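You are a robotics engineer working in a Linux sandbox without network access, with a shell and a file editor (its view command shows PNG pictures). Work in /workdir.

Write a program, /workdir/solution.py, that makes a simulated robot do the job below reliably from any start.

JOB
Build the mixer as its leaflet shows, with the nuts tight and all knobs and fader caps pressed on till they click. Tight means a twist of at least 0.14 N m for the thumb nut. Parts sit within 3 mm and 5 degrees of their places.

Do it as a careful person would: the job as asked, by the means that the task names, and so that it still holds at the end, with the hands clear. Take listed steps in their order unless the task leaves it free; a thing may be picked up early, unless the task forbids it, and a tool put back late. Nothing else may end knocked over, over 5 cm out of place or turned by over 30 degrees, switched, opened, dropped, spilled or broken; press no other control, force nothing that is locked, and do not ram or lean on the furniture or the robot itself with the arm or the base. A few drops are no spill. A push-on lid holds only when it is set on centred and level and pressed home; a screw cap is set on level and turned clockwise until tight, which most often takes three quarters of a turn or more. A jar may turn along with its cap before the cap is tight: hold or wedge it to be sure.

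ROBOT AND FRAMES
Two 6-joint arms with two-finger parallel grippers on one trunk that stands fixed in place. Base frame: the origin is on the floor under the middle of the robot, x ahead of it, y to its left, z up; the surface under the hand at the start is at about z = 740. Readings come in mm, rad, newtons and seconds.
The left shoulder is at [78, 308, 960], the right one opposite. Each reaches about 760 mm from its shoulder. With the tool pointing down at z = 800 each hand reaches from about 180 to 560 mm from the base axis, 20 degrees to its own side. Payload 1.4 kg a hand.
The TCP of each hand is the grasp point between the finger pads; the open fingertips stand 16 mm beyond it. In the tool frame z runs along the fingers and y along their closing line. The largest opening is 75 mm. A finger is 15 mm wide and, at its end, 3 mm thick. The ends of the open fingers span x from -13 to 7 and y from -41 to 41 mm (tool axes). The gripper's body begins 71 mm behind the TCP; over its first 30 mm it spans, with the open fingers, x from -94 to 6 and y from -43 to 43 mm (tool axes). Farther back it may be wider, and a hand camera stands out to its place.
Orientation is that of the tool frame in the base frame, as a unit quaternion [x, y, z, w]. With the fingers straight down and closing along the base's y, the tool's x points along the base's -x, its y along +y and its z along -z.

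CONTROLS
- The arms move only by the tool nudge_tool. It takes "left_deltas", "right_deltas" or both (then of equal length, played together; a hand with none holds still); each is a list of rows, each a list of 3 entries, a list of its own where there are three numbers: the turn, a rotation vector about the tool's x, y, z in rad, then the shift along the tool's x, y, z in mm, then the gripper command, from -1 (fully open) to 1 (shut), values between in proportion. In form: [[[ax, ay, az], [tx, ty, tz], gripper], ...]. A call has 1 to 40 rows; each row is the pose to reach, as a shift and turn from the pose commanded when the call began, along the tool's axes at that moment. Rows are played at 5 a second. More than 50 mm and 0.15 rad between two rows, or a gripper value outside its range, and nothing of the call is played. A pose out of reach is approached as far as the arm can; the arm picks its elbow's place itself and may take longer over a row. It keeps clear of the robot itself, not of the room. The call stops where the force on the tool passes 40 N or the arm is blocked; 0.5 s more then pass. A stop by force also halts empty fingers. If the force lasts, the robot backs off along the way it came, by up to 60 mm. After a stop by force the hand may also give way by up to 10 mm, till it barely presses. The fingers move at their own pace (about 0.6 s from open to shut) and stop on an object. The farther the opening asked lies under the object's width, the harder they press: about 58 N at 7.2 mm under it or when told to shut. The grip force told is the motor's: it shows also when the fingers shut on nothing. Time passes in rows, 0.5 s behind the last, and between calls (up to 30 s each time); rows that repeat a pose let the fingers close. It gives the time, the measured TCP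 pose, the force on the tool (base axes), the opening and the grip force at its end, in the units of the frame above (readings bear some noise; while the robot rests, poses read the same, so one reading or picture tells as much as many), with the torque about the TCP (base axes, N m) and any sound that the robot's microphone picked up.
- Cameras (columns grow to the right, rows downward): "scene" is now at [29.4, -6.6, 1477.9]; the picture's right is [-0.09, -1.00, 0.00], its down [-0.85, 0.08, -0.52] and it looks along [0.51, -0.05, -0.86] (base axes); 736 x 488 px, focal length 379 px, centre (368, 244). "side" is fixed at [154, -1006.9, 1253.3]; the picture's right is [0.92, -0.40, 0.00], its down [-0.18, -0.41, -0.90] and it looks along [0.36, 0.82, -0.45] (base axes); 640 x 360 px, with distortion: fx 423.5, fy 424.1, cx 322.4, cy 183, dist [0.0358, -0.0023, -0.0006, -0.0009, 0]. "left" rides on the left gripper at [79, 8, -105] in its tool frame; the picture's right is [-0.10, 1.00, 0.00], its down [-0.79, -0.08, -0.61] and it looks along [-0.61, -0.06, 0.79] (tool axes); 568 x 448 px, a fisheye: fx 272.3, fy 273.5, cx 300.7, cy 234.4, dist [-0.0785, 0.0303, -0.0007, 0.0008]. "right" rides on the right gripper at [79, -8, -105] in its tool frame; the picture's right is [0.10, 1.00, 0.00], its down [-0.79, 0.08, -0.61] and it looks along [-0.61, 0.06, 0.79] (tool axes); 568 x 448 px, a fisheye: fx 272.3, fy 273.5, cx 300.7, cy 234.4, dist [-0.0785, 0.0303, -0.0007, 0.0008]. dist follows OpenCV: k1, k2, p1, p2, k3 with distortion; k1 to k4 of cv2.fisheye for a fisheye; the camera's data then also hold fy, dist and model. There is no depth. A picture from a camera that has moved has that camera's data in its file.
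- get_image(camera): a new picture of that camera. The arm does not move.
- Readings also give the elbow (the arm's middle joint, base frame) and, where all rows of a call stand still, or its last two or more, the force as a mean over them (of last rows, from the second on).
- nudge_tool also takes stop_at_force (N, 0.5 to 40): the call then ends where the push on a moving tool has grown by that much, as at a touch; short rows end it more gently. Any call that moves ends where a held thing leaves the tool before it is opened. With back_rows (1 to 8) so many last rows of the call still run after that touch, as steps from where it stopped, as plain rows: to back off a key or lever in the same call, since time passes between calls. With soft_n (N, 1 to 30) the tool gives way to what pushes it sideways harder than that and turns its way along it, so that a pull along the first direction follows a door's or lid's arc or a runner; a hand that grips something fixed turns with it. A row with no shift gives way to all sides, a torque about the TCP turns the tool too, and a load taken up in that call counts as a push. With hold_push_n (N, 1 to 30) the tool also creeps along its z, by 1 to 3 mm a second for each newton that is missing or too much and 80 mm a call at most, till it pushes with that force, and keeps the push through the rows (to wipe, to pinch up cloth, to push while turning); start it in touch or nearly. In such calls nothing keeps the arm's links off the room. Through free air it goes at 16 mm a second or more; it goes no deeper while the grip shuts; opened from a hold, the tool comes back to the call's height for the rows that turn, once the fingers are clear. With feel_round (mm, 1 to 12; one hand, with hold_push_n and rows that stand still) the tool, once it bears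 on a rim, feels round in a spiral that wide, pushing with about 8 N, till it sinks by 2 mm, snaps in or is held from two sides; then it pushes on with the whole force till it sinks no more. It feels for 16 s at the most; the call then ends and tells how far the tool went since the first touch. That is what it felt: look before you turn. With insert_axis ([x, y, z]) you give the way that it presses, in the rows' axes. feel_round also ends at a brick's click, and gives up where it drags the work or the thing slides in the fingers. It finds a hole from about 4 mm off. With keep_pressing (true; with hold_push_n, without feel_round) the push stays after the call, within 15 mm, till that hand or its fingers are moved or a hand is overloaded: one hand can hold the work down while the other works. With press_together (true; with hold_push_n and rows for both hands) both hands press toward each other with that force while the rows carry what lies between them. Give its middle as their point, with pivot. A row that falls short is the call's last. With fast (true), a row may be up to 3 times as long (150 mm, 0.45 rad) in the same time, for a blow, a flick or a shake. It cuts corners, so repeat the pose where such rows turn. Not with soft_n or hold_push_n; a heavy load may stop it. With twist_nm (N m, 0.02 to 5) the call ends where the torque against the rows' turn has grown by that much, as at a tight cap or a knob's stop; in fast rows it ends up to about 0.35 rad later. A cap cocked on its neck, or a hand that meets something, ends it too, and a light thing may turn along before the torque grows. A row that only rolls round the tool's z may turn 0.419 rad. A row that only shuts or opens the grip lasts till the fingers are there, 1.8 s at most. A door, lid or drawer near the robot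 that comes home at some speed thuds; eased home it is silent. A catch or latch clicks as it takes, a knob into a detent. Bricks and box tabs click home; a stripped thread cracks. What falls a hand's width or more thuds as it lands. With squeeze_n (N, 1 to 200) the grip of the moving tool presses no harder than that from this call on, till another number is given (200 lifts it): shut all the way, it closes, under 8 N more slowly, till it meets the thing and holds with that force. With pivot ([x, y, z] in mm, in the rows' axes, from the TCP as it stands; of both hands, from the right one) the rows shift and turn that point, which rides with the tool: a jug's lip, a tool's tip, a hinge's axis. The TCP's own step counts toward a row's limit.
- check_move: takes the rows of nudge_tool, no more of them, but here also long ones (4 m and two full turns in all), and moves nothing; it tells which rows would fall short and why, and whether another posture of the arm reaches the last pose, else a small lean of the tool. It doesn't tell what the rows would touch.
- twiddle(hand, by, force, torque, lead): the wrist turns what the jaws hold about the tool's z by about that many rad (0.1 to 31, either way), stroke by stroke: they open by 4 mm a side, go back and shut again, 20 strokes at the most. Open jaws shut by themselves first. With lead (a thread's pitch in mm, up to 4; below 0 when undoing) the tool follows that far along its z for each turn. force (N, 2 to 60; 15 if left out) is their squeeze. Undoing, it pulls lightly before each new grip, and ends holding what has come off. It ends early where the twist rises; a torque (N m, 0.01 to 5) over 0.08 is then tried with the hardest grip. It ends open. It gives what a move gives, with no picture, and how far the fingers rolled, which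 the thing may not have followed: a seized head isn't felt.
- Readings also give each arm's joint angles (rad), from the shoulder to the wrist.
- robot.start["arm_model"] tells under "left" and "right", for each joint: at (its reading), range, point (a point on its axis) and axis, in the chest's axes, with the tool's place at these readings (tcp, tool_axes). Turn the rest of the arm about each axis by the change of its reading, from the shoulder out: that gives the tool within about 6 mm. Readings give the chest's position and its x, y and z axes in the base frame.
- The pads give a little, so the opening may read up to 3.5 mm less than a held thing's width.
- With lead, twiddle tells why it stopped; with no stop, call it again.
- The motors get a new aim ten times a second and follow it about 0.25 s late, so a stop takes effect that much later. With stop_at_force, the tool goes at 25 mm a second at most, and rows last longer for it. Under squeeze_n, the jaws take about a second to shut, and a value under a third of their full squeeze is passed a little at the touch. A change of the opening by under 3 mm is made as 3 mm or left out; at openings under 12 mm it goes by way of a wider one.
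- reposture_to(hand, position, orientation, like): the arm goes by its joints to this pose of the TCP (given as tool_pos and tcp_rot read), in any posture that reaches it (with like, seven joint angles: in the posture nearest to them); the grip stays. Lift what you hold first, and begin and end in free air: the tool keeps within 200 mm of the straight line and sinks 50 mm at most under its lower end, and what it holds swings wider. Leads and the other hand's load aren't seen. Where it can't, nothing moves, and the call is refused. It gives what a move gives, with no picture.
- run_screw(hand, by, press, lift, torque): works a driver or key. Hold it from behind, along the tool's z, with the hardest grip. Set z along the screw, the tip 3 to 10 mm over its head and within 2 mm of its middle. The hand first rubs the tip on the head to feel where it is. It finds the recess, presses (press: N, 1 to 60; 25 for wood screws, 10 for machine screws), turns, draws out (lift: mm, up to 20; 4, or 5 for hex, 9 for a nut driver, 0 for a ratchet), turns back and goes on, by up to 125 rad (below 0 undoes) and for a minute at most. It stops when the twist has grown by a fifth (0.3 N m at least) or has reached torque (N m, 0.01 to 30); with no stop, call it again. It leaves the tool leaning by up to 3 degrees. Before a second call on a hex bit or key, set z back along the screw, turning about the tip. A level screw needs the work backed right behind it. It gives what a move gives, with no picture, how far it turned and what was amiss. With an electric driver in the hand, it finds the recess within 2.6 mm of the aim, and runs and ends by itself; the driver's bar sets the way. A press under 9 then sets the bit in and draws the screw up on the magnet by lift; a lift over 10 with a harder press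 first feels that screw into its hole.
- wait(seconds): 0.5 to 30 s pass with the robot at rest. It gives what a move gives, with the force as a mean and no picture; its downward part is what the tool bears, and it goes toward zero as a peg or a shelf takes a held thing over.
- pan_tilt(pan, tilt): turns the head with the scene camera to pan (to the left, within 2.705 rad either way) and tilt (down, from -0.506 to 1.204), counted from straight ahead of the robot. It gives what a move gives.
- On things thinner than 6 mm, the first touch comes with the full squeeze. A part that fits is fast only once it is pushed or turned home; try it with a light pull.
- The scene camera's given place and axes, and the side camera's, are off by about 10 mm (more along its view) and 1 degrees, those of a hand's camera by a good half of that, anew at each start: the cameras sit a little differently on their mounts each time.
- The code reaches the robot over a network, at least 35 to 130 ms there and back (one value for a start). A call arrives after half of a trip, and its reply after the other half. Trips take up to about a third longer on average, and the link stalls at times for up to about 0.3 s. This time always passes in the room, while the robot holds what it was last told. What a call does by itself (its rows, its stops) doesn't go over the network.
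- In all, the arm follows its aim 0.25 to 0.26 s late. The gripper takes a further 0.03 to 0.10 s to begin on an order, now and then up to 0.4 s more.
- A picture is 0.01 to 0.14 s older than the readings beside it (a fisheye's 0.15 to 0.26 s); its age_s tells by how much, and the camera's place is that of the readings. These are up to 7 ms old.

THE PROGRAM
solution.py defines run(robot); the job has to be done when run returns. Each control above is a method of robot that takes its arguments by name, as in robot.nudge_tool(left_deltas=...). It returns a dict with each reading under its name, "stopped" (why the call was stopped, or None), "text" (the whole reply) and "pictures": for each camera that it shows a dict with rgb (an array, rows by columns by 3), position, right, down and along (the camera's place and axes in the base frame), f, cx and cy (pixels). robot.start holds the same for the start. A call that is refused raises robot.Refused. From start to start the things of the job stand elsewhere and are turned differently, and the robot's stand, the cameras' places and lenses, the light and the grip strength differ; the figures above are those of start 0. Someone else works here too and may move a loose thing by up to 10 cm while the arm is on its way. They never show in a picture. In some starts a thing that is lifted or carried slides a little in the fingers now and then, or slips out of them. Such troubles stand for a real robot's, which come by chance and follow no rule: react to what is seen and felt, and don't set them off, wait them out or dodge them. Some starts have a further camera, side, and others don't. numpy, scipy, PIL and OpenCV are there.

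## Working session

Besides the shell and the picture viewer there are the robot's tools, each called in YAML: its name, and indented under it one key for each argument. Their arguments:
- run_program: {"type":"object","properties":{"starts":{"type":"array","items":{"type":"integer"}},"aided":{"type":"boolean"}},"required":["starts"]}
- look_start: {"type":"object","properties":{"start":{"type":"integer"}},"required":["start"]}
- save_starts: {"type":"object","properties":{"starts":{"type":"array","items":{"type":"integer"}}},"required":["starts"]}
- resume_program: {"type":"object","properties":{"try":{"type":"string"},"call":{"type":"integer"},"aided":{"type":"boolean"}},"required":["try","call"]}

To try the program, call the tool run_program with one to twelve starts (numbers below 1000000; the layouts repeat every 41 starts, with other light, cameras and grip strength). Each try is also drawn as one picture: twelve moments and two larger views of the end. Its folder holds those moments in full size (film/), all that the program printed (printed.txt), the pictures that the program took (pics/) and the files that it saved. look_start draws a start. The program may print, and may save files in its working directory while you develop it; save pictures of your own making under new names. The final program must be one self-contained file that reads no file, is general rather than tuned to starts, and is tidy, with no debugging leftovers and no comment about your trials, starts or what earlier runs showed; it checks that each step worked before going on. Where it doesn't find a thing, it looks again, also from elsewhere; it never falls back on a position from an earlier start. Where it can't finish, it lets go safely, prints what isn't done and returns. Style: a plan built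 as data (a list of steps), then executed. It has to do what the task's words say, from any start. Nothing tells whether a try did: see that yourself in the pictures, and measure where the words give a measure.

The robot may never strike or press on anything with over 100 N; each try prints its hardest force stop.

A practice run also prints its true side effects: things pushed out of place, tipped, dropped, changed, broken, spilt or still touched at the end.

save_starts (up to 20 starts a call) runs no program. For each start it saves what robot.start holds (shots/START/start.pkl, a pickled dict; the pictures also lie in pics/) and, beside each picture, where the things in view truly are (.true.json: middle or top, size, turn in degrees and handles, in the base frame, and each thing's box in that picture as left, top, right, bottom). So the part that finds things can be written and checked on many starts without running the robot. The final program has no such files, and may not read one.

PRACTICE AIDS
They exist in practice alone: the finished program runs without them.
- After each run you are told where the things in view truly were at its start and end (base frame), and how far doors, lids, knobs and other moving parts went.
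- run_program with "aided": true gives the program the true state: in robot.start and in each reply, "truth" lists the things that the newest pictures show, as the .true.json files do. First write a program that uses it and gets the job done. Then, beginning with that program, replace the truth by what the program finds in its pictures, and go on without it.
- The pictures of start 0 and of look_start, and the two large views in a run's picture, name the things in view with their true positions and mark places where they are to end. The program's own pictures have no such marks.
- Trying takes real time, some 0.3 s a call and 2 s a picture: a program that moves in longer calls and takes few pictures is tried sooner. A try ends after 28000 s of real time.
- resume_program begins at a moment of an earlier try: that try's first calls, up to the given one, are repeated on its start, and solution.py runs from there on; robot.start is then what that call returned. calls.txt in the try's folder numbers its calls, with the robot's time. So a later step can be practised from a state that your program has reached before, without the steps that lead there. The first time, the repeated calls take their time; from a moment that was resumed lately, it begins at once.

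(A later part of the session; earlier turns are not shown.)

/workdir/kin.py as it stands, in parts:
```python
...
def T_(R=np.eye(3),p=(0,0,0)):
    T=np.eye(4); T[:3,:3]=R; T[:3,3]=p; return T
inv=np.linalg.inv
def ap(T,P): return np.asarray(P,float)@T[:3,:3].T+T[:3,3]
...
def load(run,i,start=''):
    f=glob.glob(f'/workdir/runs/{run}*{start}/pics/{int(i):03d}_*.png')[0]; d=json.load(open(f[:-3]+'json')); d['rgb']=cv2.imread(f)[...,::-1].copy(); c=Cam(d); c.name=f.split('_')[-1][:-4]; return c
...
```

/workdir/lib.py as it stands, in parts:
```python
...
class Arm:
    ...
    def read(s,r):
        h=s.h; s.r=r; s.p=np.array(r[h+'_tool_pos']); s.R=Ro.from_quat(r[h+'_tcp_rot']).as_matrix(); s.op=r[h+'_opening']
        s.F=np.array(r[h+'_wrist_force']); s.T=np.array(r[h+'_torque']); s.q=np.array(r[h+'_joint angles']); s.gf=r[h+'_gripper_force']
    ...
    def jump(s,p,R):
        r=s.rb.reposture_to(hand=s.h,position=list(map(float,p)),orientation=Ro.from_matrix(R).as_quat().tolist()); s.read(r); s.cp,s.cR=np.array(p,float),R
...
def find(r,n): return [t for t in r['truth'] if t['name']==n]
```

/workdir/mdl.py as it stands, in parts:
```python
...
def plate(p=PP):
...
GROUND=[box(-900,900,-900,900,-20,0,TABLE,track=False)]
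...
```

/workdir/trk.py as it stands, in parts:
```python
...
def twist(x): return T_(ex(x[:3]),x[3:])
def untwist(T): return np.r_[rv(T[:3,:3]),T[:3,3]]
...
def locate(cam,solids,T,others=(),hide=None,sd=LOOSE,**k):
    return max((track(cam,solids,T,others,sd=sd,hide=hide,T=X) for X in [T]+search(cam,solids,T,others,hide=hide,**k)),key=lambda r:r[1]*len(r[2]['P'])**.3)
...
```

View /workdir/v/a.png

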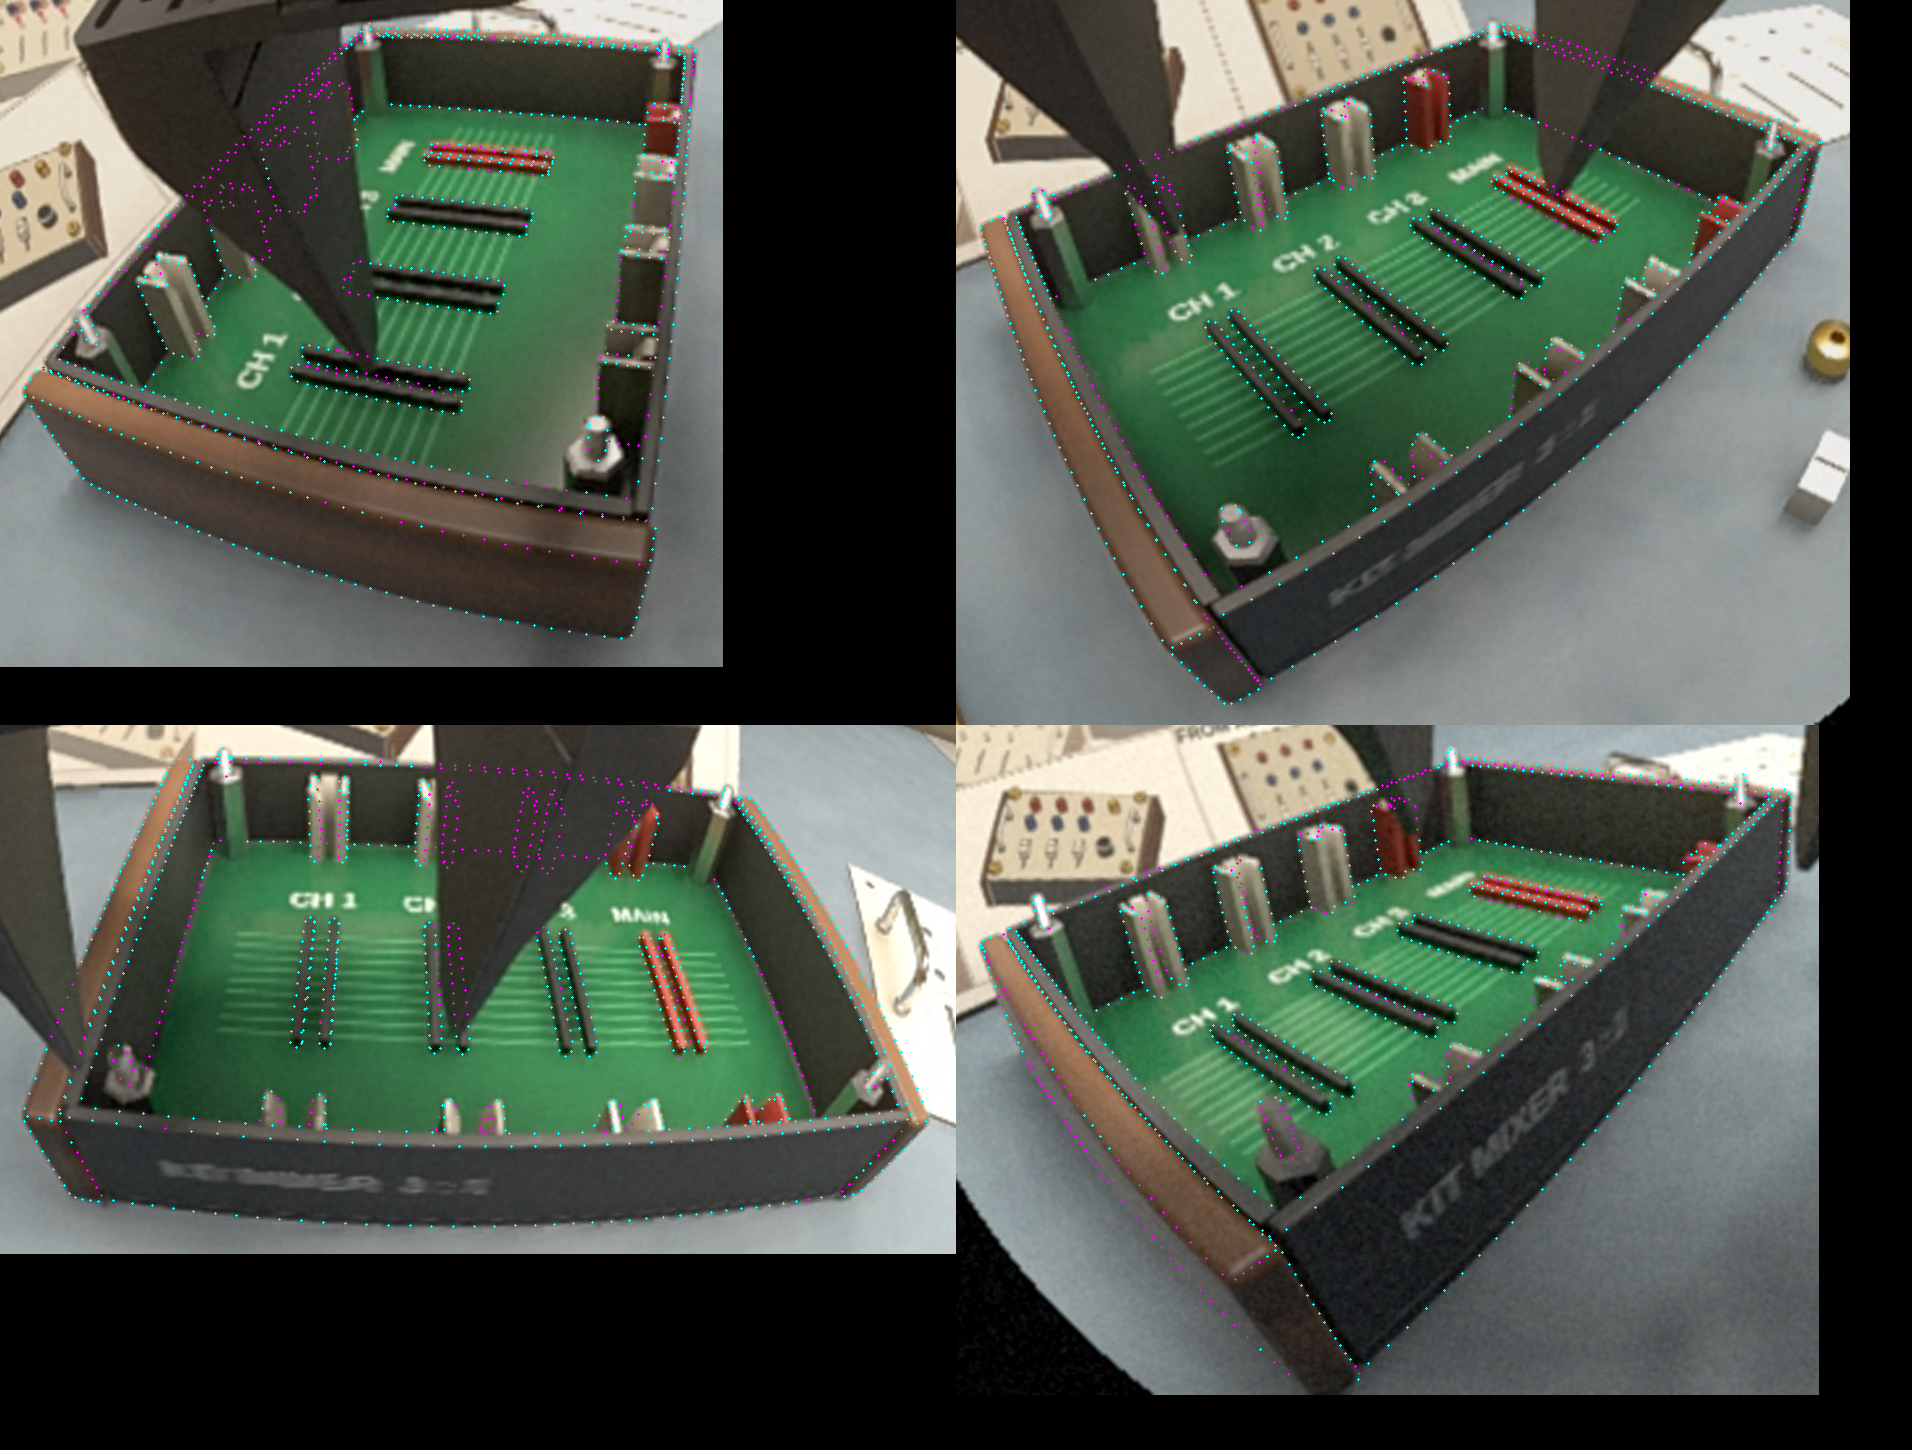

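```bash
cd /workdir; cat > t4.py <<'E'
from mdl import *
from scipy.optimize import least_squares
o=pickle.load(open('poses2.pkl','rb'))
def logs(run):
    L=[json.loads(l) for l in open(glob.glob(f'runs/{run}')[0]+'/log.jsonl')]; return L
def qof(c,K):
    s=1 if c.name=='left' else -1
    return None
import re
for st in('start12','start24'):
    L=logs('006_'+st); S=L[0]['r']
    ids=sorted(int(f.split('/')[-1][:3]) for f in glob.glob(f'runs/006_{st}/pics/*.png'))[4:]
    rd={}; k=0; last=None
    for l in L:
        if l['call']=='get_image': rd[ids[k]]=last; k+=1
        else: last=l['r']
    for h in('left','right'):
        K=Kin(S,h); D=[]
        for key,T,Two,q,H in o:
            if key[0]!=st or q<.65: continue
            c=load('006',key[1],st)
            if c.name!=h: continue
            r=rd[key[1]]; qq=np.array(r[h+'_joint angles'])[J]; Tt=T_(Ro.from_quat(r[h+'_tcp_rot']).as_matrix(),r[h+'_tool_pos'])
            D.append((qq,Tt,inv(Tt)@c.T,T,Two,c.T,key[1]))
        if st=='start12': print('mount',D[0][2][:3,3],np.degrees(rv(D[0][2][:3,:3])),D[5][2][:3,3],'fk err',np.array([(K.fk(d[0])[0][:3,3]-d[1][:3,3]) for d in D]).std(0))
        def tau(q):
            T,Jm=K.fk(q); com=ap(T,[-40,0,-120])-T[:3,3]; F=np.array([0,0,-8.]); return (Jm[:3].T@F+Jm[3:].T@np.cross(com,F))/1000
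        for mode in(0,1,2):
            def f(x,show=False):
                out=[]
                for qq,Tt,X,T,Two,Tc,i in D:
                    t=tau(qq); dq=x[:6]+(mode>0)*x[18:24]*t+(mode>1)*x[24:30]*np.tanh(t/.05)
                    Tm=K.fk(qq+np.radians(dq))[0]@inv(K.fk(qq)[0])@Tc@twist(np.r_[np.radians(x[6:9]),x[9:12]])
                    y=x[12:15] if Two[1,3]>-200 else x[15:18]
                    E=inv(Tm)@T_(rz(y[0]),[y[1],y[2],0]@np.eye(3)+Two[:3,3]+[0,0,x[30]*(Two[1,3]>-200)])@T_(Two[:3,:3])@inv(T); Xc=inv(X); E=inv(Xc)@E@Xc; E=untwist(E)
                    out.append(np.r_[np.degrees(E[:3])*4,E[3:]])
                if show: return np.array(out)
                return np.r_[np.ravel(out),x[:6]/4,x[6:9]/.6,x[9:12]/4,x[12:18]/.4,x[18:30]/2,x[30]/3]
            r=least_squares(f,np.zeros(31),loss='soft_l1'); x=r.x; e=f(x,1)/[4,4,4,1,1,1]
            print(st,h,len(D),'mode',mode,'rms',e.std(0),'off',x[:6],'mnt',x[6:12],'dz',x[30:]); 
            if mode: print('    flex',x[18:24],'lash',x[24:30])
E
python3 t4.py
```

```text
mount [  79.66    7.34 -103.73] [-28.5  -31.45  91.68] [  79.54    8.01 -103.8 ] fk err [0.2  0.23 0.36]
start12 left 13 mode 0 rms [0.12 0.12 0.17 1.08 1.39 0.89] off [-1.19  3.86 -4.73  5.72  0.23 -2.34] mnt [-0.14 -0.1   0.04 -0.92  7.85  1.9 ] dz [-1.97]
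start12 left 13 mode 1 rms [0.12 0.1  0.15 0.78 1.36 0.49] off [-1.22  6.54 -7.36  5.84  0.22 -2.4 ] mnt [-0.24 -0.11  0.06 -1.15  6.48  2.53] dz [-4.22]
    flex [-0.   -0.62  1.01 -0.04  0.4  -0.01] lash [0. 0. 0. 0. 0. 0.]
start12 left 13 mode 2 rms [0.11 0.09 0.13 0.78 1.35 0.49] off [-1.23  5.73 -6.46  5.27  0.22 -2.45] mnt [-0.39 -0.1   0.06 -1.09  6.39  2.88] dz [-4.37]
    flex [-0.   -0.63  1.    0.11 -0.78 -0.01] lash [ 0.    0.9  -0.94  0.67  0.26 -0.21]
mount [  78.11   -8.3  -104.53] [-30.76 -27.71  81.1 ] [  79.4    -8.59 -105.21] fk err [0.29 0.26 0.32]
start12 right 21 mode 0 rms [0.54 0.48 0.23 4.15 5.69 2.83] off [-0.01 -1.22  1.82 -5.5  -0.32  1.86] mnt [-0.16 -0.45 -0.42  1.44 -2.28  2.6 ] dz [5.46]
start12 right 21 mode 1 rms [0.57 0.5  0.24 4.11 5.73 2.9 ] off [ 0.03 -3.98  5.32 -5.42 -0.23  1.86] mnt [-0.21 -0.36 -0.34  1.21 -4.86  4.04] dz [5.63]
    flex [ 0.    0.55 -1.37  0.92  1.54  0.02] lash [0. 0. 0. 0. 0. 0.]
start12 right 21 mode 2 rms [0.58 0.49 0.24 4.1  5.63 2.91] off [ 0.03 -3.46  4.87 -5.45 -0.25  1.85] mnt [-0.39 -0.34 -0.32  1.13 -5.08  4.62] dz [5.6]
    flex [ 0.    0.56 -1.46  0.74  0.24  0.02] lash [-0.   -0.69  0.84  0.16  0.37  0.41]
start24 left 14 mode 0 rms [0.33 0.63 0.26 4.9  1.48 1.92] off [-1.25  1.75 -1.2   2.34 -0.17  2.13] mnt [-0.1  -0.28 -0.05 -7.88 -1.14  0.05] dz [0.23]
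start24 left 14 mode 1 rms [0.31 0.62 0.25 4.87 1.48 1.89] off [-1.25  1.18 -1.9   2.5  -0.19  2.14] mnt [-0.16 -0.25 -0.03 -7.86 -0.92  0.31] dz [0.1]
    flex [ 0.    0.13  0.37 -0.64  0.74 -0.  ] lash [0. 0. 0. 0. 0. 0.]
start24 left 14 mode 2 rms [0.27 0.63 0.24 4.92 1.44 1.88] off [-1.27  1.1  -1.59  2.11 -0.18  2.08] mnt [-0.38 -0.27 -0.04 -7.79 -0.86  0.8 ] dz [-0.03]
    flex [-0.    0.1   0.37 -0.42 -0.66  0.  ] lash [ 0.    0.27 -0.38  0.49  0.35  0.  ]
start24 right 17 mode 0 rms [0.78 1.48 0.49 8.75 4.89 5.67] off [ 0.14  5.6  -8.48  7.93  1.59 -3.51] mnt [-0.35 -0.1  -0.32  2.13  2.57 -6.95] dz [5.41]
start24 right 17 mode 1 rms [0.68 1.32 0.44 7.73 4.96 5.76] off [  0.21  -1.26 -13.65   8.3    1.61  -3.37] mnt [-0.47 -0.09 -0.31  2.41  2.31 -7.06] dz [7.07]
    flex [-0.    1.85  2.34 -0.69 -0.23  0.01] lash [0. 0. 0. 0. 0. 0.]
start24 right 17 mode 2 rms [0.68 1.22 0.41 7.58 4.83 5.98] off [  0.31  -0.51 -11.84   6.17   1.66  -3.23] mnt [-0.36 -0.19 -0.35  1.44  4.3  -9.05] dz [6.64]
    flex [-0.    1.72  2.21 -2.49  0.96  0.01] lash [-0.   -0.13 -1.08  2.   -0.16  0.2 ]
```

```bash
cd /workdir; cat > t4b.py <<'E'
exec(open('t4.py').read().split("        if st=='start12': print")[0]+'''
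        print(st,h)
        for qq,Tt,X,T,Two,Tc,i in sorted(D,key=lambda d:d[0][5]):
            X0=np.eye(4); X0[:3,:3]=X[:3,:3]; X0[:3,3]=[79,8 if h=='left' else -8,-105]
            Tr=Tc@inv(X0); Ttr=Two@inv(T)@inv(X0)
            print(i,qq,'world dp',(Ttr[:3,3]-Tr[:3,3]).round(1),'dr',np.degrees(rv(Ttr[:3,:3]@Tr[:3,:3].T)).round(1),'tool dp',(inv(Tr)@Ttr)[:3,3].round(1),'dr',np.degrees(rv(Tr[:3,:3].T@Ttr[:3,:3])).round(1))
''')
E
python3 t4b.py
```

```text
start12 left
99 [ 0.47  0.81  1.11  0.92  1.05 -1.02] world dp [ 0.9  8.5 -4. ] dr [ 2.   3.1 -1.1] tool dp [ 9.2  0.9 -1.5] dr [ 3.1  2.  -0.8]
127 [ 0.6   0.93  0.79  1.24  1.34 -0.93] world dp [ 1.2 10.1 -3.4] dr [ 2.7  3.3 -1.5] tool dp [10.6  1.4  0.3] dr [3.6 2.8 0.5]
81 [ 0.58  0.94  1.    0.94  1.38 -0.63] world dp [ 2.7  9.  -3.2] dr [ 2.9  3.1 -1.5] tool dp [8.2 5.4 0.7] dr [2.4 3.7 0.8]
117 [ 0.57  0.81  1.16  0.7   1.22 -0.57] world dp [ 3.4 10.2 -7.4] dr [ 3.1  2.9 -1.1] tool dp [11.2  6.6  1.5] dr [ 2.1  3.9 -0.1]
90 [ 0.49  0.69  1.36  0.5   1.23 -0.46] world dp [ 3.2  8.7 -8.5] dr [ 2.8  3.1 -1.1] tool dp [10.   7.1  2.9] dr [ 1.7  4.  -0. ]
113 [ 0.65  0.86  0.98  0.75  1.52 -0.07] world dp [ 4.1 10.2 -8.5] dr [ 3.9  2.7 -1.3] tool dp [ 7.8 10.2  5.2] dr [-0.2  4.6  1.7]
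104 [ 0.6   0.75  1.41  0.48  1.54 -0.05] world dp [ 4.5  9.6 -7.3] dr [ 3.7  3.3 -1.4] tool dp [ 5.5 10.4  5.3] dr [-0.1  4.9  1.7]
108 [0.66 0.83 1.18 0.62 1.66 0.15] world dp [ 5.2 10.8 -7.8] dr [ 4.1  3.1 -1.4] tool dp [ 4.4 12.   6.5] dr [-1.1  4.6  2.3]
94 [0.67 0.9  1.13 0.45 1.78 0.27] world dp [ 6.  11.2 -9.7] dr [ 4.4  3.2 -1.3] tool dp [ 4.6 12.6  8.7] dr [-1.6  4.4  3. ]
85 [0.81 0.97 0.97 0.67 1.85 0.45] world dp [ 7.9 14.  -8.2] dr [ 5.   2.9 -1.4] tool dp [ 1.6 15.7  8.7] dr [-2.5  4.2  3.4]
76 [0.66 0.7  1.35 0.69 1.92 0.7 ] world dp [ 7.4 14.3 -5.1] dr [ 4.2  3.9 -1.2] tool dp [-5.1 13.4  8.8] dr [-3.4  3.4  3.3]
122 [0.84 0.9  1.01 0.8  2.01 0.75] world dp [ 8.3 14.6 -6.1] dr [ 5.2  3.1 -1.4] tool dp [-3.4 14.6  9.8] dr [-3.5  3.1  4.1]
131 [0.65 1.2  0.49 1.31 1.71 0.91] world dp [ 2.1 20.9 -4.4] dr [ 3.5  3.4 -1.4] tool dp [-6.8 19.7  5.1] dr [-3.9  2.4  2.1]
start12 right
231 [-0.17  0.9   1.21  1.07  1.26 -1.7 ] world dp [-3.4 -0.8 -0.7] dr [-0.6 -5.7 -1.9] tool dp [1.1 3.4 0.4] dr [6.  0.4 0.1]
200 [-0.18  0.7   1.39  0.93  1.39 -1.05] world dp [-28.3   6.  -19.1] dr [-0.3 -2.7 -1.7] tool dp [17.2 25.9 15.3] dr [ 2.6 -1.4  1.2]
204 [-0.44  0.53  1.81  0.45  1.   -0.98] world dp [-3.7 -4.   7.1] dr [-1.3 -4.8 -1.7] tool dp [-0.1 -1.  -8.9] dr [ 4.2 -3.  -1. ]
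187 [-0.25  0.5   1.67  0.61  1.32 -0.58] world dp [-1.1 -1.6  5.1] dr [-0.8 -5.2 -1.8] tool dp [-0.7 -1.1 -5.3] dr [ 3.2 -4.5  0.5]
226 [-0.35  0.95  0.91  0.95  1.4  -0.46] world dp [-1.3 -3.   3.2] dr [-1.3 -5.2 -1.8] tool dp [ 0.4 -2.8 -3.6] dr [ 2.5 -5.   1. ]
213 [-0.18  0.46  1.73  0.58  1.4  -0.42] world dp [-9.2  2.6 -1.8] dr [-0.4 -3.9 -1.7] tool dp [ 8.1  5.  -1.7] dr [ 2.  -3.7  1. ]
191 [-0.24  1.07  0.84  1.08  1.55 -0.1 ] world dp [-1.1 -2.3 -2.1] dr [-1.  -5.2 -1.9] tool dp [ 1.  -2.5  2. ] dr [ 0.6 -5.3  1.9]
178 [-0.23  0.57  1.53  0.53  1.53 -0.07] world dp [ 0.4 -0.4  7.7] dr [-0.5 -5.3 -1.4] tool dp [-4.2 -0.3 -6.5] dr [ 0.4 -5.3  1.4]
222 [-0.07  0.85  1.02  1.23  1.57  0.13] world dp [ 0.1  2.4 -4.6] dr [-0.6 -5.3 -1.7] tool dp [0.6 2.4 4.6] dr [-0.4 -5.3  1.7]
169 [0.59 0.45 1.83 0.18 1.72 0.19] world dp [-4.3 10.6  5.6] dr [ 2.8 -3.8 -1.6] tool dp [-3.2 11.5 -4.6] dr [ 0.  -4.6  2.1]
182 [-0.04  0.95  1.03  0.95  1.66  0.4 ] world dp [0.7 1.5 0.8] dr [ 0.1 -5.1 -1.6] tool dp [-0.2  1.6 -0.8] dr [-1.9 -4.6  2.1]
164 [0.55 0.92 1.06 0.76 1.82 0.53] world dp [-2.3 11.3 -1.2] dr [ 2.4 -4.1 -1.7] tool dp [ 2.9 11.2 -0.1] dr [-1.5 -4.1  2.7]
155 [0.4  0.63 1.34 0.83 1.79 0.56] world dp [-0.6 11.2 -1. ] dr [ 2.  -4.6 -1.8] tool dp [ 2.9 10.9 -0.1] dr [-1.9 -4.1  2.7]
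173 [-0.32  0.7   1.31  0.98  1.67  0.57] world dp [ 2.1 -5.8  0.1] dr [-1.1 -5.1 -1.8] tool dp [-5.8 -1.9  1. ] dr [-2.9 -4.   2.4]
218 [-0.32  0.77  1.35  0.8   1.76  0.7 ] world dp [ 2.4 -6.1  2.3] dr [-0.9 -5.2 -1.8] tool dp [-6.8 -1.1 -0.4] dr [-3.4 -3.4  2.8]
196 [-0.13  1.12  0.79  1.06  1.81  0.95] world dp [-0.7 -2.1  1.2] dr [ 0.1 -5.2 -1.6] tool dp [-1.8 -1.6 -0.7] dr [-4.  -2.3  2.9]
160 [0.42 0.77 1.09 1.2  1.71 1.03] world dp [ 1.2  8.2 -6. ] dr [ 1.7 -4.4 -2.2] tool dp [4.6 7.5 5.3] dr [-3.6 -2.6  2.8]
142 [0.61 1.11 0.55 1.33 1.85 1.04] world dp [-2.  11.  -4.9] dr [ 2.8 -4.5 -2.1] tool dp [7.8 9.  2.6] dr [-3.7 -2.8  3.4]
151 [0.42 0.95 0.75 1.41 1.68 1.37] world dp [-1.2  8.4 -7.2] dr [ 1.8 -4.3 -2. ] tool dp [8.3 3.9 6.3] dr [-4.3 -1.1  2.5]
209 [0.04 1.02 0.92 1.13 1.95 1.4 ] world dp [ 0.7 -0.8  0.2] dr [ 1.  -5.2 -1.7] tool dp [-0.9  0.5  0.2] dr [-4.2 -0.1  3.6]
137 [0.71 0.99 0.94 1.36 2.22 1.82] world dp [-1.9  9.7 -9.4] dr [ 3.5 -4.2 -2.3] tool dp [13.2  3.   1.7] dr [-2.8  1.   5.1]
start24 left
90 [ 0.48  1.15  0.56  1.13  1.08 -0.99] world dp [-11.2  14.3 -11.1] dr [1.1 4.  2.5] tool dp [ 18.2 -10.9   1.5] dr [ 2.   1.2 -4.3]
104 [ 0.53  0.78  1.17  0.86  1.07 -0.96] world dp [ -8.7  13.2 -11.2] dr [1.3 4.  2.3] tool dp [17.2 -8.6  1.9] dr [ 2.1  1.3 -4.2]
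131 [ 0.65  0.93  0.8   1.23  1.34 -0.88] world dp [-7.4 14.7 -9.1] dr [1.7 3.3 2.7] tool dp [16.8 -7.3  4.4] dr [ 2.3  1.7 -3.5]
81 [ 0.63  0.93  1.03  0.92  1.4  -0.59] world dp [-8.3 11.  -9.5] dr [1.4 3.2 2.5] tool dp [15.4 -4.3  5. ] dr [ 1.7  2.3 -3.2]
122 [ 0.62  0.79  1.18  0.67  1.25 -0.52] world dp [ -8.   10.7 -13.7] dr [1.2 3.6 2.4] tool dp [18.2 -3.9  4.3] dr [ 1.1  2.3 -3.6]
94 [ 0.55  0.68  1.38  0.47  1.25 -0.41] world dp [4.1 1.3 2.9] dr [-0.8  1.4  2.2] tool dp [-2.5  4.2 -1.8] dr [-0.2 -0.  -2.7]
71 [ 0.7   0.88  1.23  0.35  1.45 -0.15] world dp [ -5.7   7.5 -16.3] dr [0.9 3.5 1.8] tool dp [17.6  0.2  6.6] dr [ 0.5  2.9 -2.7]
117 [ 0.7   0.87  0.96  0.77  1.55 -0.04] world dp [ -6.    5.8 -14.4] dr [0.8 2.9 2.1] tool dp [14.6  0.1  8. ] dr [ 0.1  2.7 -2.5]
108 [ 0.65  0.74  1.42  0.48  1.57 -0.01] world dp [ -5.    5.8 -13.1] dr [0.6 3.2 2.2] tool dp [12.9  1.5  7.8] dr [ 0.2  2.9 -2.7]
113 [0.72 0.83 1.16 0.62 1.68 0.19] world dp [ -3.1   5.2 -14.2] dr [0.6 2.8 2.1] tool dp [11.6  3.2  9.6] dr [-0.4  2.7 -2.2]
99 [0.73 0.9  1.12 0.47 1.82 0.31] world dp [ -1.1   3.8 -15.7] dr [0.3 2.6 1.6] tool dp [11.7  3.2 10.7] dr [-0.6  2.6 -1.6]
85 [0.86 1.   0.9  0.72 1.88 0.49] world dp [  0.8   5.4 -15.9] dr [0.9 2.3 1.9] tool dp [ 9.6  5.4 12.7] dr [-1.3  2.5 -1.4]
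76 [0.72 0.72 1.33 0.72 1.94 0.76] world dp [  3.1   4.6 -12.5] dr [0.5 2.  2.3] tool dp [ 3.1  4.2 12.6] dr [-1.7  1.9 -1.7]
126 [0.89 0.94 0.94 0.85 2.04 0.8 ] world dp [  3.6   4.7 -15.1] dr [0.9 1.8 2. ] tool dp [ 5.7  4.7 14.5] dr [-1.9  1.8 -1.1]
start24 right
217 [-0.26  0.87  1.11  1.07  1.38 -1.12] world dp [-5.1  6.7  0.3] dr [-0.5  4.5  3. ] tool dp [-1.8  8.2  0. ] dr [-3.6  3.3 -2.3]
221 [-0.5   0.68  1.55  0.6   0.98 -1.04] world dp [-5.9 12.8 -9.4] dr [-0.3  3.7  1.8] tool dp [ 3.4 13.7  9.3] dr [-2.6  3.1 -0.2]
213 [-0.32  0.65  1.43  0.73  1.3  -0.66] world dp [4.8 5.5 5.9] dr [-1.7  2.2  2.2] tool dp [-8.4  3.3 -2.7] dr [-0.2  2.7 -2.3]
195 [-0.38  0.44  1.92  0.24  1.12 -0.61] world dp [22.3 -0.  15.7] dr [-2.8 -0.3  1.4] tool dp [-26.1  -7.6   1.1] dr [ 1.3  0.7 -2.8]
230 [-0.26  0.59  1.52  0.69  1.36 -0.5 ] world dp [ 8.8  1.7 14.5] dr [-2.1  1.5  3.3] tool dp [-13.8  -0.6 -10. ] dr [ 0.2  2.1 -3.6]
186 [-0.23  0.77  1.44  0.47  1.49 -0.18] world dp [-8.8  8.6 -7.9] dr [-1.6  5.3  2.3] tool dp [11.6  8.4  2.9] dr [ 0.5  5.2 -2.9]
204 [-0.3   0.72  1.29  0.64  1.49 -0.14] world dp [-7.6 12.4 -9.2] dr [-1.1  5.4  2.1] tool dp [12.5 11.2  3.6] dr [ 0.6  5.2 -2.7]
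182 [-0.1   0.85  1.1   0.85  1.58  0.03] world dp [ 5.2  6.2 12.3] dr [-2.3  2.2  2.8] tool dp [ -8.1   6.8 -10.2] dr [ 1.5  1.9 -3.5]
160 [0.46 0.53 1.48 0.76 1.65 0.19] world dp [-3.8 -9.4 -7.6] dr [-5.5  3.4  2.7] tool dp [ 8.5 -8.1  4.8] dr [ 3.1  4.7 -4.1]
173 [-0.39  0.84  1.07  1.09  1.61  0.23] world dp [-5.4 15.3  0.1] dr [0.3 5.3 3.1] tool dp [13.1  9.3 -2.2] dr [ 2.3  4.4 -3.5]
146 [0.58 0.86 1.14 0.98 1.62 0.3 ] world dp [ -2.2 -11.5  -3.3] dr [-5.4  3.   3.4] tool dp [  5.7 -10.5   2.4] dr [ 3.8  4.4 -4.1]
208 [-0.12  1.13  0.68  1.1   1.65  0.33] world dp [-19.5  11.3 -11.4] dr [-1.2  7.7  2.8] tool dp [24.6  1.6  5.6] dr [ 3.6  6.4 -3.8]
141 [0.3  0.95 0.96 1.23 1.58 0.4 ] world dp [ 5.6 -2.1  9.7] dr [-2.7  1.5  3.5] tool dp [-5.8 -1.6 -9.6] dr [ 2.8  1.2 -3.5]
200 [-0.38  0.87  1.    1.09  1.66  0.51] world dp [-3.6 19.2 -1. ] dr [0.3 5.5 3.1] tool dp [17.1  9.2 -2.2] dr [ 3.4  3.7 -3.8]
169 [0.37 0.53 1.49 0.78 1.77 0.52] world dp [-5.6 -2.9 -7.5] dr [-5.   4.2  3. ] tool dp [ 7.5 -4.   5. ] dr [ 4.1  3.2 -4.9]
155 [0.59 0.9  0.93 1.14 1.85 1.03] world dp [-2.2 -7.8 -6.4] dr [-5.9  3.5  3.2] tool dp [ 0.6 -8.   6.6] dr [ 5.5  0.5 -5.2]
164 [0.4  0.81 1.02 1.28 1.68 1.34] world dp [-1.5 -1.5 -3.5] dr [-4.3  3.9  3.6] tool dp [ 0.  -2.2  3.6] dr [ 5.2 -1.2 -4.2]
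```

```bash
cd /workdir; cat > t4c.py <<'E'
from kin import *
for st,want in(('start12',(196,200,204,213)),('start24',(94,99,195,208,141))):
    L=[json.loads(l) for l in open(f'runs/006_{st}/log.jsonl')]
    ids=sorted(int(f.split('/')[-1][:3]) for f in glob.glob(f'runs/006_{st}/pics/*.png'))[4:]; k=0
    for n,l in enumerate(L):
        if l['call']=='get_image':
            i=ids[k]; k+=1
            if i in want:
                h=l['args']['camera']; c=load('006',i,st); print(st,i,'age',c.d['age_s'],'cam->tcp',ap(c.T,-np.array([79,8 if h=='left' else -8,-105])@(inv(T_(Ro.from_quat(L[n-1]['r'][h+'_tcp_rot']).as_matrix()))@c.T)[:3,:3]),'asked',np.array(L[n-2]['args']['position']))
                for m in(n-3,n-2,n-1): r=L[m]['r']; print('   ',L[m]['call'],r['time'],r[h+'_tool_pos'],r[h+'_joint angles'],r[h+'_wrist_force'],r['stopped'])
E
python3 t4c.py
```

```text
start12 196 age 0.254 cam->tcp [ 581.27 -371.41  805.25] asked [ 579.83 -370.81  803.27]
    reposture_to 140.7 [536.8, -415.8, 874.3] [-0.236, 1.094, 0.0, 0.569, 1.353, 1.555, -0.098] [10.0, -2.8, 1.0] None
    reposture_to 141.9 [579.7, -370.7, 803.4] [-0.127, 1.122, 0.0, 0.792, 1.058, 1.81, 0.949] [-9.8, 0.9, -0.2] None
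    wait 143.0 [581.2, -370.8, 805.0] [-0.126, 1.122, 0.0, 0.785, 1.059, 1.808, 0.949] [-10.6, 1.3, 0.4] None
start12 200 age 0.252 cam->tcp [ 491.22 -390.48  844.62] asked [ 488.77 -388.45  843.54]
    reposture_to 144.2 [574.8, -369.7, 872.7] [-0.126, 1.223, 0.0, 0.314, 1.464, 1.808, 0.948] [4.7, 0.6, -3.2] None
    reposture_to 145.7 [492.6, -389.0, 846.0] [-0.183, 0.7, 0.0, 1.396, 0.918, 1.396, -1.045] [-6.5, 0.7, 1.1] None
    wait 146.8 [492.0, -389.4, 846.0] [-0.185, 0.703, 0.0, 1.389, 0.927, 1.393, -1.051] [-6.0, 1.3, 0.2] None
start12 204 age 0.247 cam->tcp [ 472.74 -428.76  833.72] asked [ 473.08 -427.64  834.49]
    reposture_to 147.8 [487.2, -389.0, 877.6] [-0.187, 0.681, 0.0, 1.297, 1.07, 1.393, -1.052] [-0.6, 1.1, -1.7] None
    reposture_to 148.9 [474.1, -428.2, 834.6] [-0.436, 0.525, 0.0, 1.81, 0.45, 1.005, -0.976] [4.6, -1.6, -0.7] None
    wait 150.0 [473.0, -427.7, 833.5] [-0.436, 0.525, 0.0, 1.812, 0.45, 1.005, -0.976] [1.7, -1.7, -0.9] None
start12 213 age 0.254 cam->tcp [ 478.06 -363.73  865.85] asked [ 478.   -362.77  866.08]
    reposture_to 154.8 [563.7, -301.7, 877.4] [0.038, 1.035, 0.0, 0.667, 1.384, 1.951, 1.393] [9.5, 0.9, 0.5] None
    reposture_to 156.3 [480.5, -363.1, 866.3] [-0.176, 0.456, 0.0, 1.731, 0.565, 1.395, -0.419] [-4.3, 2.0, -0.8] None
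    wait 157.4 [477.7, -362.7, 865.3] [-0.176, 0.457, 0.0, 1.731, 0.576, 1.395, -0.419] [-5.0, 1.5, -0.2] None
start24 94 age 0.216 cam->tcp [497.86  -6.17 884.27] asked [498.19  -6.02 885.93]
    reposture_to 63.7 [535.8, -2.5, 882.5] [0.485, 1.213, 0.0, 0.344, 1.271, 1.082, -0.986] [-4.7, 2.7, 1.0] None
    reposture_to 65.1 [496.4, -5.0, 881.2] [0.545, 0.684, 0.0, 1.386, 0.473, 1.257, -0.412] [6.1, -3.2, -0.4] None
    wait 66.2 [498.2, -5.8, 885.6] [0.545, 0.677, 0.0, 1.384, 0.469, 1.255, -0.414] [6.4, -3.6, 0.9] None
start24 99 age 0.217 cam->tcp [515.76 -67.56 853.03] asked [517.26 -67.11 853.8 ]
    reposture_to 67.0 [496.5, -5.0, 883.5] [0.545, 0.677, 0.0, 1.391, 0.468, 1.255, -0.414] [6.5, -3.9, -0.1] None
    reposture_to 68.0 [515.9, -66.5, 854.1] [0.724, 0.904, 0.0, 1.119, 0.471, 1.82, 0.312] [-5.8, 5.4, 0.0] None
    wait 69.1 [515.7, -66.7, 854.2] [0.726, 0.904, 0.0, 1.119, 0.471, 1.819, 0.312] [-3.7, 3.1, -0.2] None
start24 141 age 0.161 cam->tcp [ 479.5  -152.57  848.9 ] asked [ 480.15 -151.49  849.71]
    reposture_to 96.5 [500.9, -7.5, 881.2] [0.59, 1.126, 0.0, 0.483, 1.255, 1.559, -0.093] [-8.8, -6.9, -4.8] None
    reposture_to 97.6 [478.1, -152.3, 848.6] [0.302, 0.946, 0.0, 0.965, 1.236, 1.574, 0.401] [7.7, 2.0, -1.0] None
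    wait 98.7 [480.1, -152.2, 848.9] [0.302, 0.946, 0.0, 0.965, 1.229, 1.576, 0.401] [7.7, 2.4, 0.1] None
start24 195 age 0.162 cam->tcp [ 484.97 -418.56  848.63] asked [ 486.43 -418.58  850.28]Traceback (most recent call last):
  File "/workdir/t4c.py", line 10, in <module>
    for m in(n-3,n-2,n-1): r=L[m]['r']; print('   ',L[m]['call'],r['time'],r[h+'_tool_pos'],r[h+'_joint angles'],r[h+'_wrist_force'],r['stopped'])
                                                                 ~^^^^^^^^
KeyError: 'time'
```

```bash
cd /workdir; python3 - <<'E'
import re
s=open('mdl.py').read()
s=re.sub(r"PP=dict\(.*\)","PP=dict(t=1.5,x1=69,x2=23,yg=52,yt=14,ym=-36,r=4.35,sw=2.7,s0=-66,s1=-10,cx=111,cy=76,cr=3.4,l1=64,l2=74,lw=3.1,lh=1.6,ly=23.1,lp=5.83)",s,1)
s=re.sub(r"CP=dict\(.*\)","CP=dict(zf=6.03,h=46.99,hc=46.15,wx=126.74,wy=89.53,tw=3.64,tx=4.81,cx=137.12,cy=90.70,x1=69.00,x2=23.02,b0=2.94,b1=6.43,by0=-29.62,by1=29.67,bh=4.74,g0=4.55,g1=7.80,gy0=71.68,gy1=86.08,gh=40.28,sx=111.00,sy=75.70,sr=5.50,sh=46.78,st=57.98,str=1.92)",s,1)
open('mdl.py','w').write(s)
E
cat > solution.py <<'E'
import sys; sys.path.insert(0,'/workdir')
from mdl import *
def run(robot):
    robot=Log(robot); R=Arm(robot,'right')
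    f=find(robot.start,'faceplate')[0]; Two=T_(rz(f['yaw']),f['centre'][:2]+[740]); M=plate()+GROUND
    hide=np.zeros((448,568),bool); hide[325:]=True
    P=np.array(f['centre'][:2]+[830])+[-30,0,0]; R.jump(P,ori(15,0)); R.go()
    st={}; X=None
    def look(t):
        nonlocal X
        c=Cam(R.pic()['pictures']['right'])
        if X is None: X=T_((inv(T_(R.R,R.p))@c.T)[:3,:3],[79,-8,-105])
        if st: T,q,e=locate(c,M,inv(c.T)@st['W'],hide=hide)
        else: T,q,e=locate(c,M,inv(c.T)@Two,hide=hide,shift=60)
        st['W']=c.T@T; Tt=Two@inv(T)@inv(X); Tr=c.T@inv(X)
        print(t,'q%.2f'%q,'rd',(Tr[:3,3]-R.cp).round(1),'true-rd',(Tt[:3,3]-Tr[:3,3]).round(1),np.degrees(rv(Tt[:3,:3]@Tr[:3,:3].T)).round(2),'F',R.F,R.q[J])
    look('start')
    R.read(robot.wait(seconds=3)); look('wait')
    for ax in np.eye(3):
        for d in (-30,-15,-5,0,5,20,10,5,0,-5,0):
            R.go(P+ax*d); look(str(ax*d))
    for a in(-25,0,25,0):
        R.go(P,ori(15,a)); look(f'yaw {a}')
    for a in(5,15,30,15):
        R.go(P,ori(a,0)); look(f'tilt {a}')
E
```

```text
<stdin>:3: DeprecationWarning: 'count' is passed as positional argument
<stdin>:4: DeprecationWarning: 'count' is passed as positional argument
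```

run_program:
  starts: [24]
  aided: true

```text
start 24: the program ran to its end; ended at 63 s after 87 calls; force stops 0; side effects: none; picture: runs/007_start24/film.png
truly, at the start (base frame, mm): mixer case middle [541.0, -95.0, 770.0], turned 91.0 degrees; channel card middle [566.0, 287.0, 776.0], turned -105.0 degrees; channel card middle [531.0, 159.0, 776.0], turned -105.0 degrees; channel card middle [554.0, 244.0, 776.0], turned -105.0 degrees; main card middle [543.0, 202.0, 776.0], turned -105.0 degrees; faceplate middle [578.0, -443.0, 758.0], turned 109.0 degrees; thumb nut middle [284.0, 78.0, 746.0], turned -12.0 degrees; thumb nut middle [325.0, 116.0, 746.0], turned 163.0 degrees; thumb nut middle [385.0, -111.0, 746.0], turned 64.0 degrees; thumb nut middle [328.0, -355.0, 746.0], turned -171.0 degrees; red knob middle [328.0, -25.0, 749.0], turned -136.0 degrees; red knob middle [377.0, 138.0, 749.0], turned -96.0 degrees; red knob middle [388.0, -291.0, 749.0], turned -106.0 degrees; blue knob middle [329.0, 34.0, 749.0], turned 124.0 degrees; blue knob middle [373.0, -229.0, 749.0], turned 35.0 degrees; blue knob middle [328.0, 249.0, 749.0], turned -60.0 degrees
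truly, at the end (base frame, mm): mixer case middle [541.0, -95.0, 770.0], turned 91.0 degrees; channel card middle [566.0, 287.0, 776.0], turned -105.0 degrees; channel card middle [531.0, 159.0, 776.0], turned -105.0 degrees; channel card middle [554.0, 244.0, 776.0], turned -105.0 degrees; main card middle [543.0, 202.0, 776.0], turned -105.0 degrees; faceplate middle [578.0, -443.0, 758.0], turned 109.0 degrees; thumb nut middle [284.0, 78.0, 746.0], turned -12.0 degrees; thumb nut middle [325.0, 116.0, 746.0], turned 163.0 degrees; thumb nut middle [385.0, -111.0, 746.0], turned 64.0 degrees; thumb nut middle [328.0, -355.0, 746.0], turned -171.0 degrees; red knob middle [328.0, -25.0, 749.0], turned -136.0 degrees; red knob middle [377.0, 138.0, 749.0], turned -96.0 degrees; red knob middle [388.0, -291.0, 749.0], turned -106.0 degrees; blue knob middle [329.0, 34.0, 749.0], turned 124.0 degrees; blue knob middle [373.0, -229.0, 749.0], turned 35.0 degrees; blue knob middle [328.0, 249.0, 749.0], turned -60.0 degrees
85  1.5  -0.28]
[ -0.  -0. -15.] q0.90 rd [-2.6 -1.5 -2.6] true-rd [-8.8 10.4 -2.6] [-0.68  5.15  2.84] F [-0.1 -0.5 -1.3] [-0.29  0.99  1.01  0.89  1.5  -0.28]
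[-0. -0. -5.] q0.91 rd [-1.8 -1.  -2.4] true-rd [-8.9 10.  -2.3] [-0.71  5.1   2.81] F [-1.8 -0.1 -1.7] [-0.29  0.98  0.99  0.92  1.5  -0.28]
[0. 0. 0.] q0.92 rd [-0.5 -0.6  0.7] true-rd [-8.8  9.5 -2.6] [-0.7   5.08  2.78] F [-3.9  0.1 -0.7] [-0.29  0.98  0.96  0.94  1.5  -0.28]
[0. 0. 5.] q0.93 rd [ 0.4 -1.5  0.7] true-rd [-9.1 10.4 -2.2] [-0.72  5.05  2.83] F [-4.2  1.9 -0.6] [-0.29  0.98  0.94  0.96  1.5  -0.28]
[ 0.  0. 20.] q0.95 rd [-0.6 -1.1  0.2] true-rd [-9.2 10.4 -2.9] [-0.72  5.11  2.83] F [ 5.5 -1.5  0. ] [-0.29  0.97  0.9   1.02  1.5  -0.28]
[ 0.  0. 10.] q0.93 rd [-1.4 -0.  -1.1] true-rd [-9.2  9.7 -2.4] [-0.68  5.12  2.82] F [ 4.3 -2.  -0.6] [-0.29  0.98  0.94  0.98  1.5  -0.28]
[0. 0. 5.] q0.92 rd [-1.5 -0.2 -1.4] true-rd [-8.9 10.5 -2.3] [-0.69  5.13  2.87] F [ 3.4 -1.  -0.1] [-0.29  0.98  0.95  0.96  1.5  -0.28]
[0. 0. 0.] q0.91 rd [-1.7  0.6 -0.3] true-rd [-9.1 10.  -2.5] [-0.68  5.11  2.81] F [ 3.5 -0.4  0.2] [-0.28  0.98  0.97  0.95  1.5  -0.28]
[-0. -0. -5.] q0.92 rd [-0.9  0.9  1.5] true-rd [-8.9  9.9 -2.2] [-0.71  5.08  2.81] F [ 1.5 -1.3  0.4] [-0.28  0.98  0.98  0.93  1.5  -0.27]
[0. 0. 0.] q0.92 rd [0.6 0.7 0.7] true-rd [-8.8 10.  -2. ] [-0.72  5.06  2.81] F [-6.   0.9 -0.1] [-0.28  0.98  0.96  0.95  1.5  -0.27]
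yaw -25 q0.97 rd [1.3 0.  1. ] true-rd [-7.9 13.3 -2.7] [-0.57  5.46  2.93] F [-3.6  1.6 -0.8] [-0.28  0.98  0.97  0.93  1.61  0.14]
yaw 0 q0.92 rd [-0.2 -1.1  1.6] true-rd [-9.5 12.2 -4.1] [-0.67  5.31  2.99] F [-8.6  2.9  0.4] [-0.29  0.98  0.96  0.95  1.5  -0.28]
yaw 25 q0.96 rd [-0.4 -1.1  1.2] true-rd [-8.6  8.8 -1.8] [-0.7   4.77  3.  ] F [-6.5  1.8 -0.4] [-0.29  1.    0.91  1.03  1.4  -0.7 ]
yaw 0 q0.92 rd [-0.6  1.1  0.2] true-rd [-9.5 10.2 -3. ] [-0.63  5.19  2.95] F [-8.   1.6 -0.3] [-0.28  0.98  0.96  0.95  1.5  -0.28]
tilt 5 q0.86 rd [18.  -4.5  3.5] true-rd [-39.6  18.4 -19.3] [0.85 9.8  3.04] F [-5.3  1.4  0.6] [-0.27  1.29  0.33  1.32  1.54 -0.27]
tilt 15 q0.86 rd [-6.5  1.9 -4.8] true-rd [-13.4  13.6 -18.1] [0.44 9.25 3.13] F [ 9.8 -2.5 -1.5] [-0.29  0.95  1.03  0.9   1.49 -0.27]
tilt 30 q0.99 rd [-2.2  1.6  0.7] true-rd [-2.4 10.7 -5. ] [-1.55  4.21  2.31] F [ 3.7 -1.4 -0.9] [-0.31  0.71  1.51  0.4   1.41 -0.27]
tilt 15 q0.92 rd [-1.5  1.1 -0.3] true-rd [-8.6  9.7 -2.7] [-0.77  5.03  2.73] F [-5.3  1.7  0. ] [-0.29  0.94  1.05  0.87  1.49 -0.27]
```

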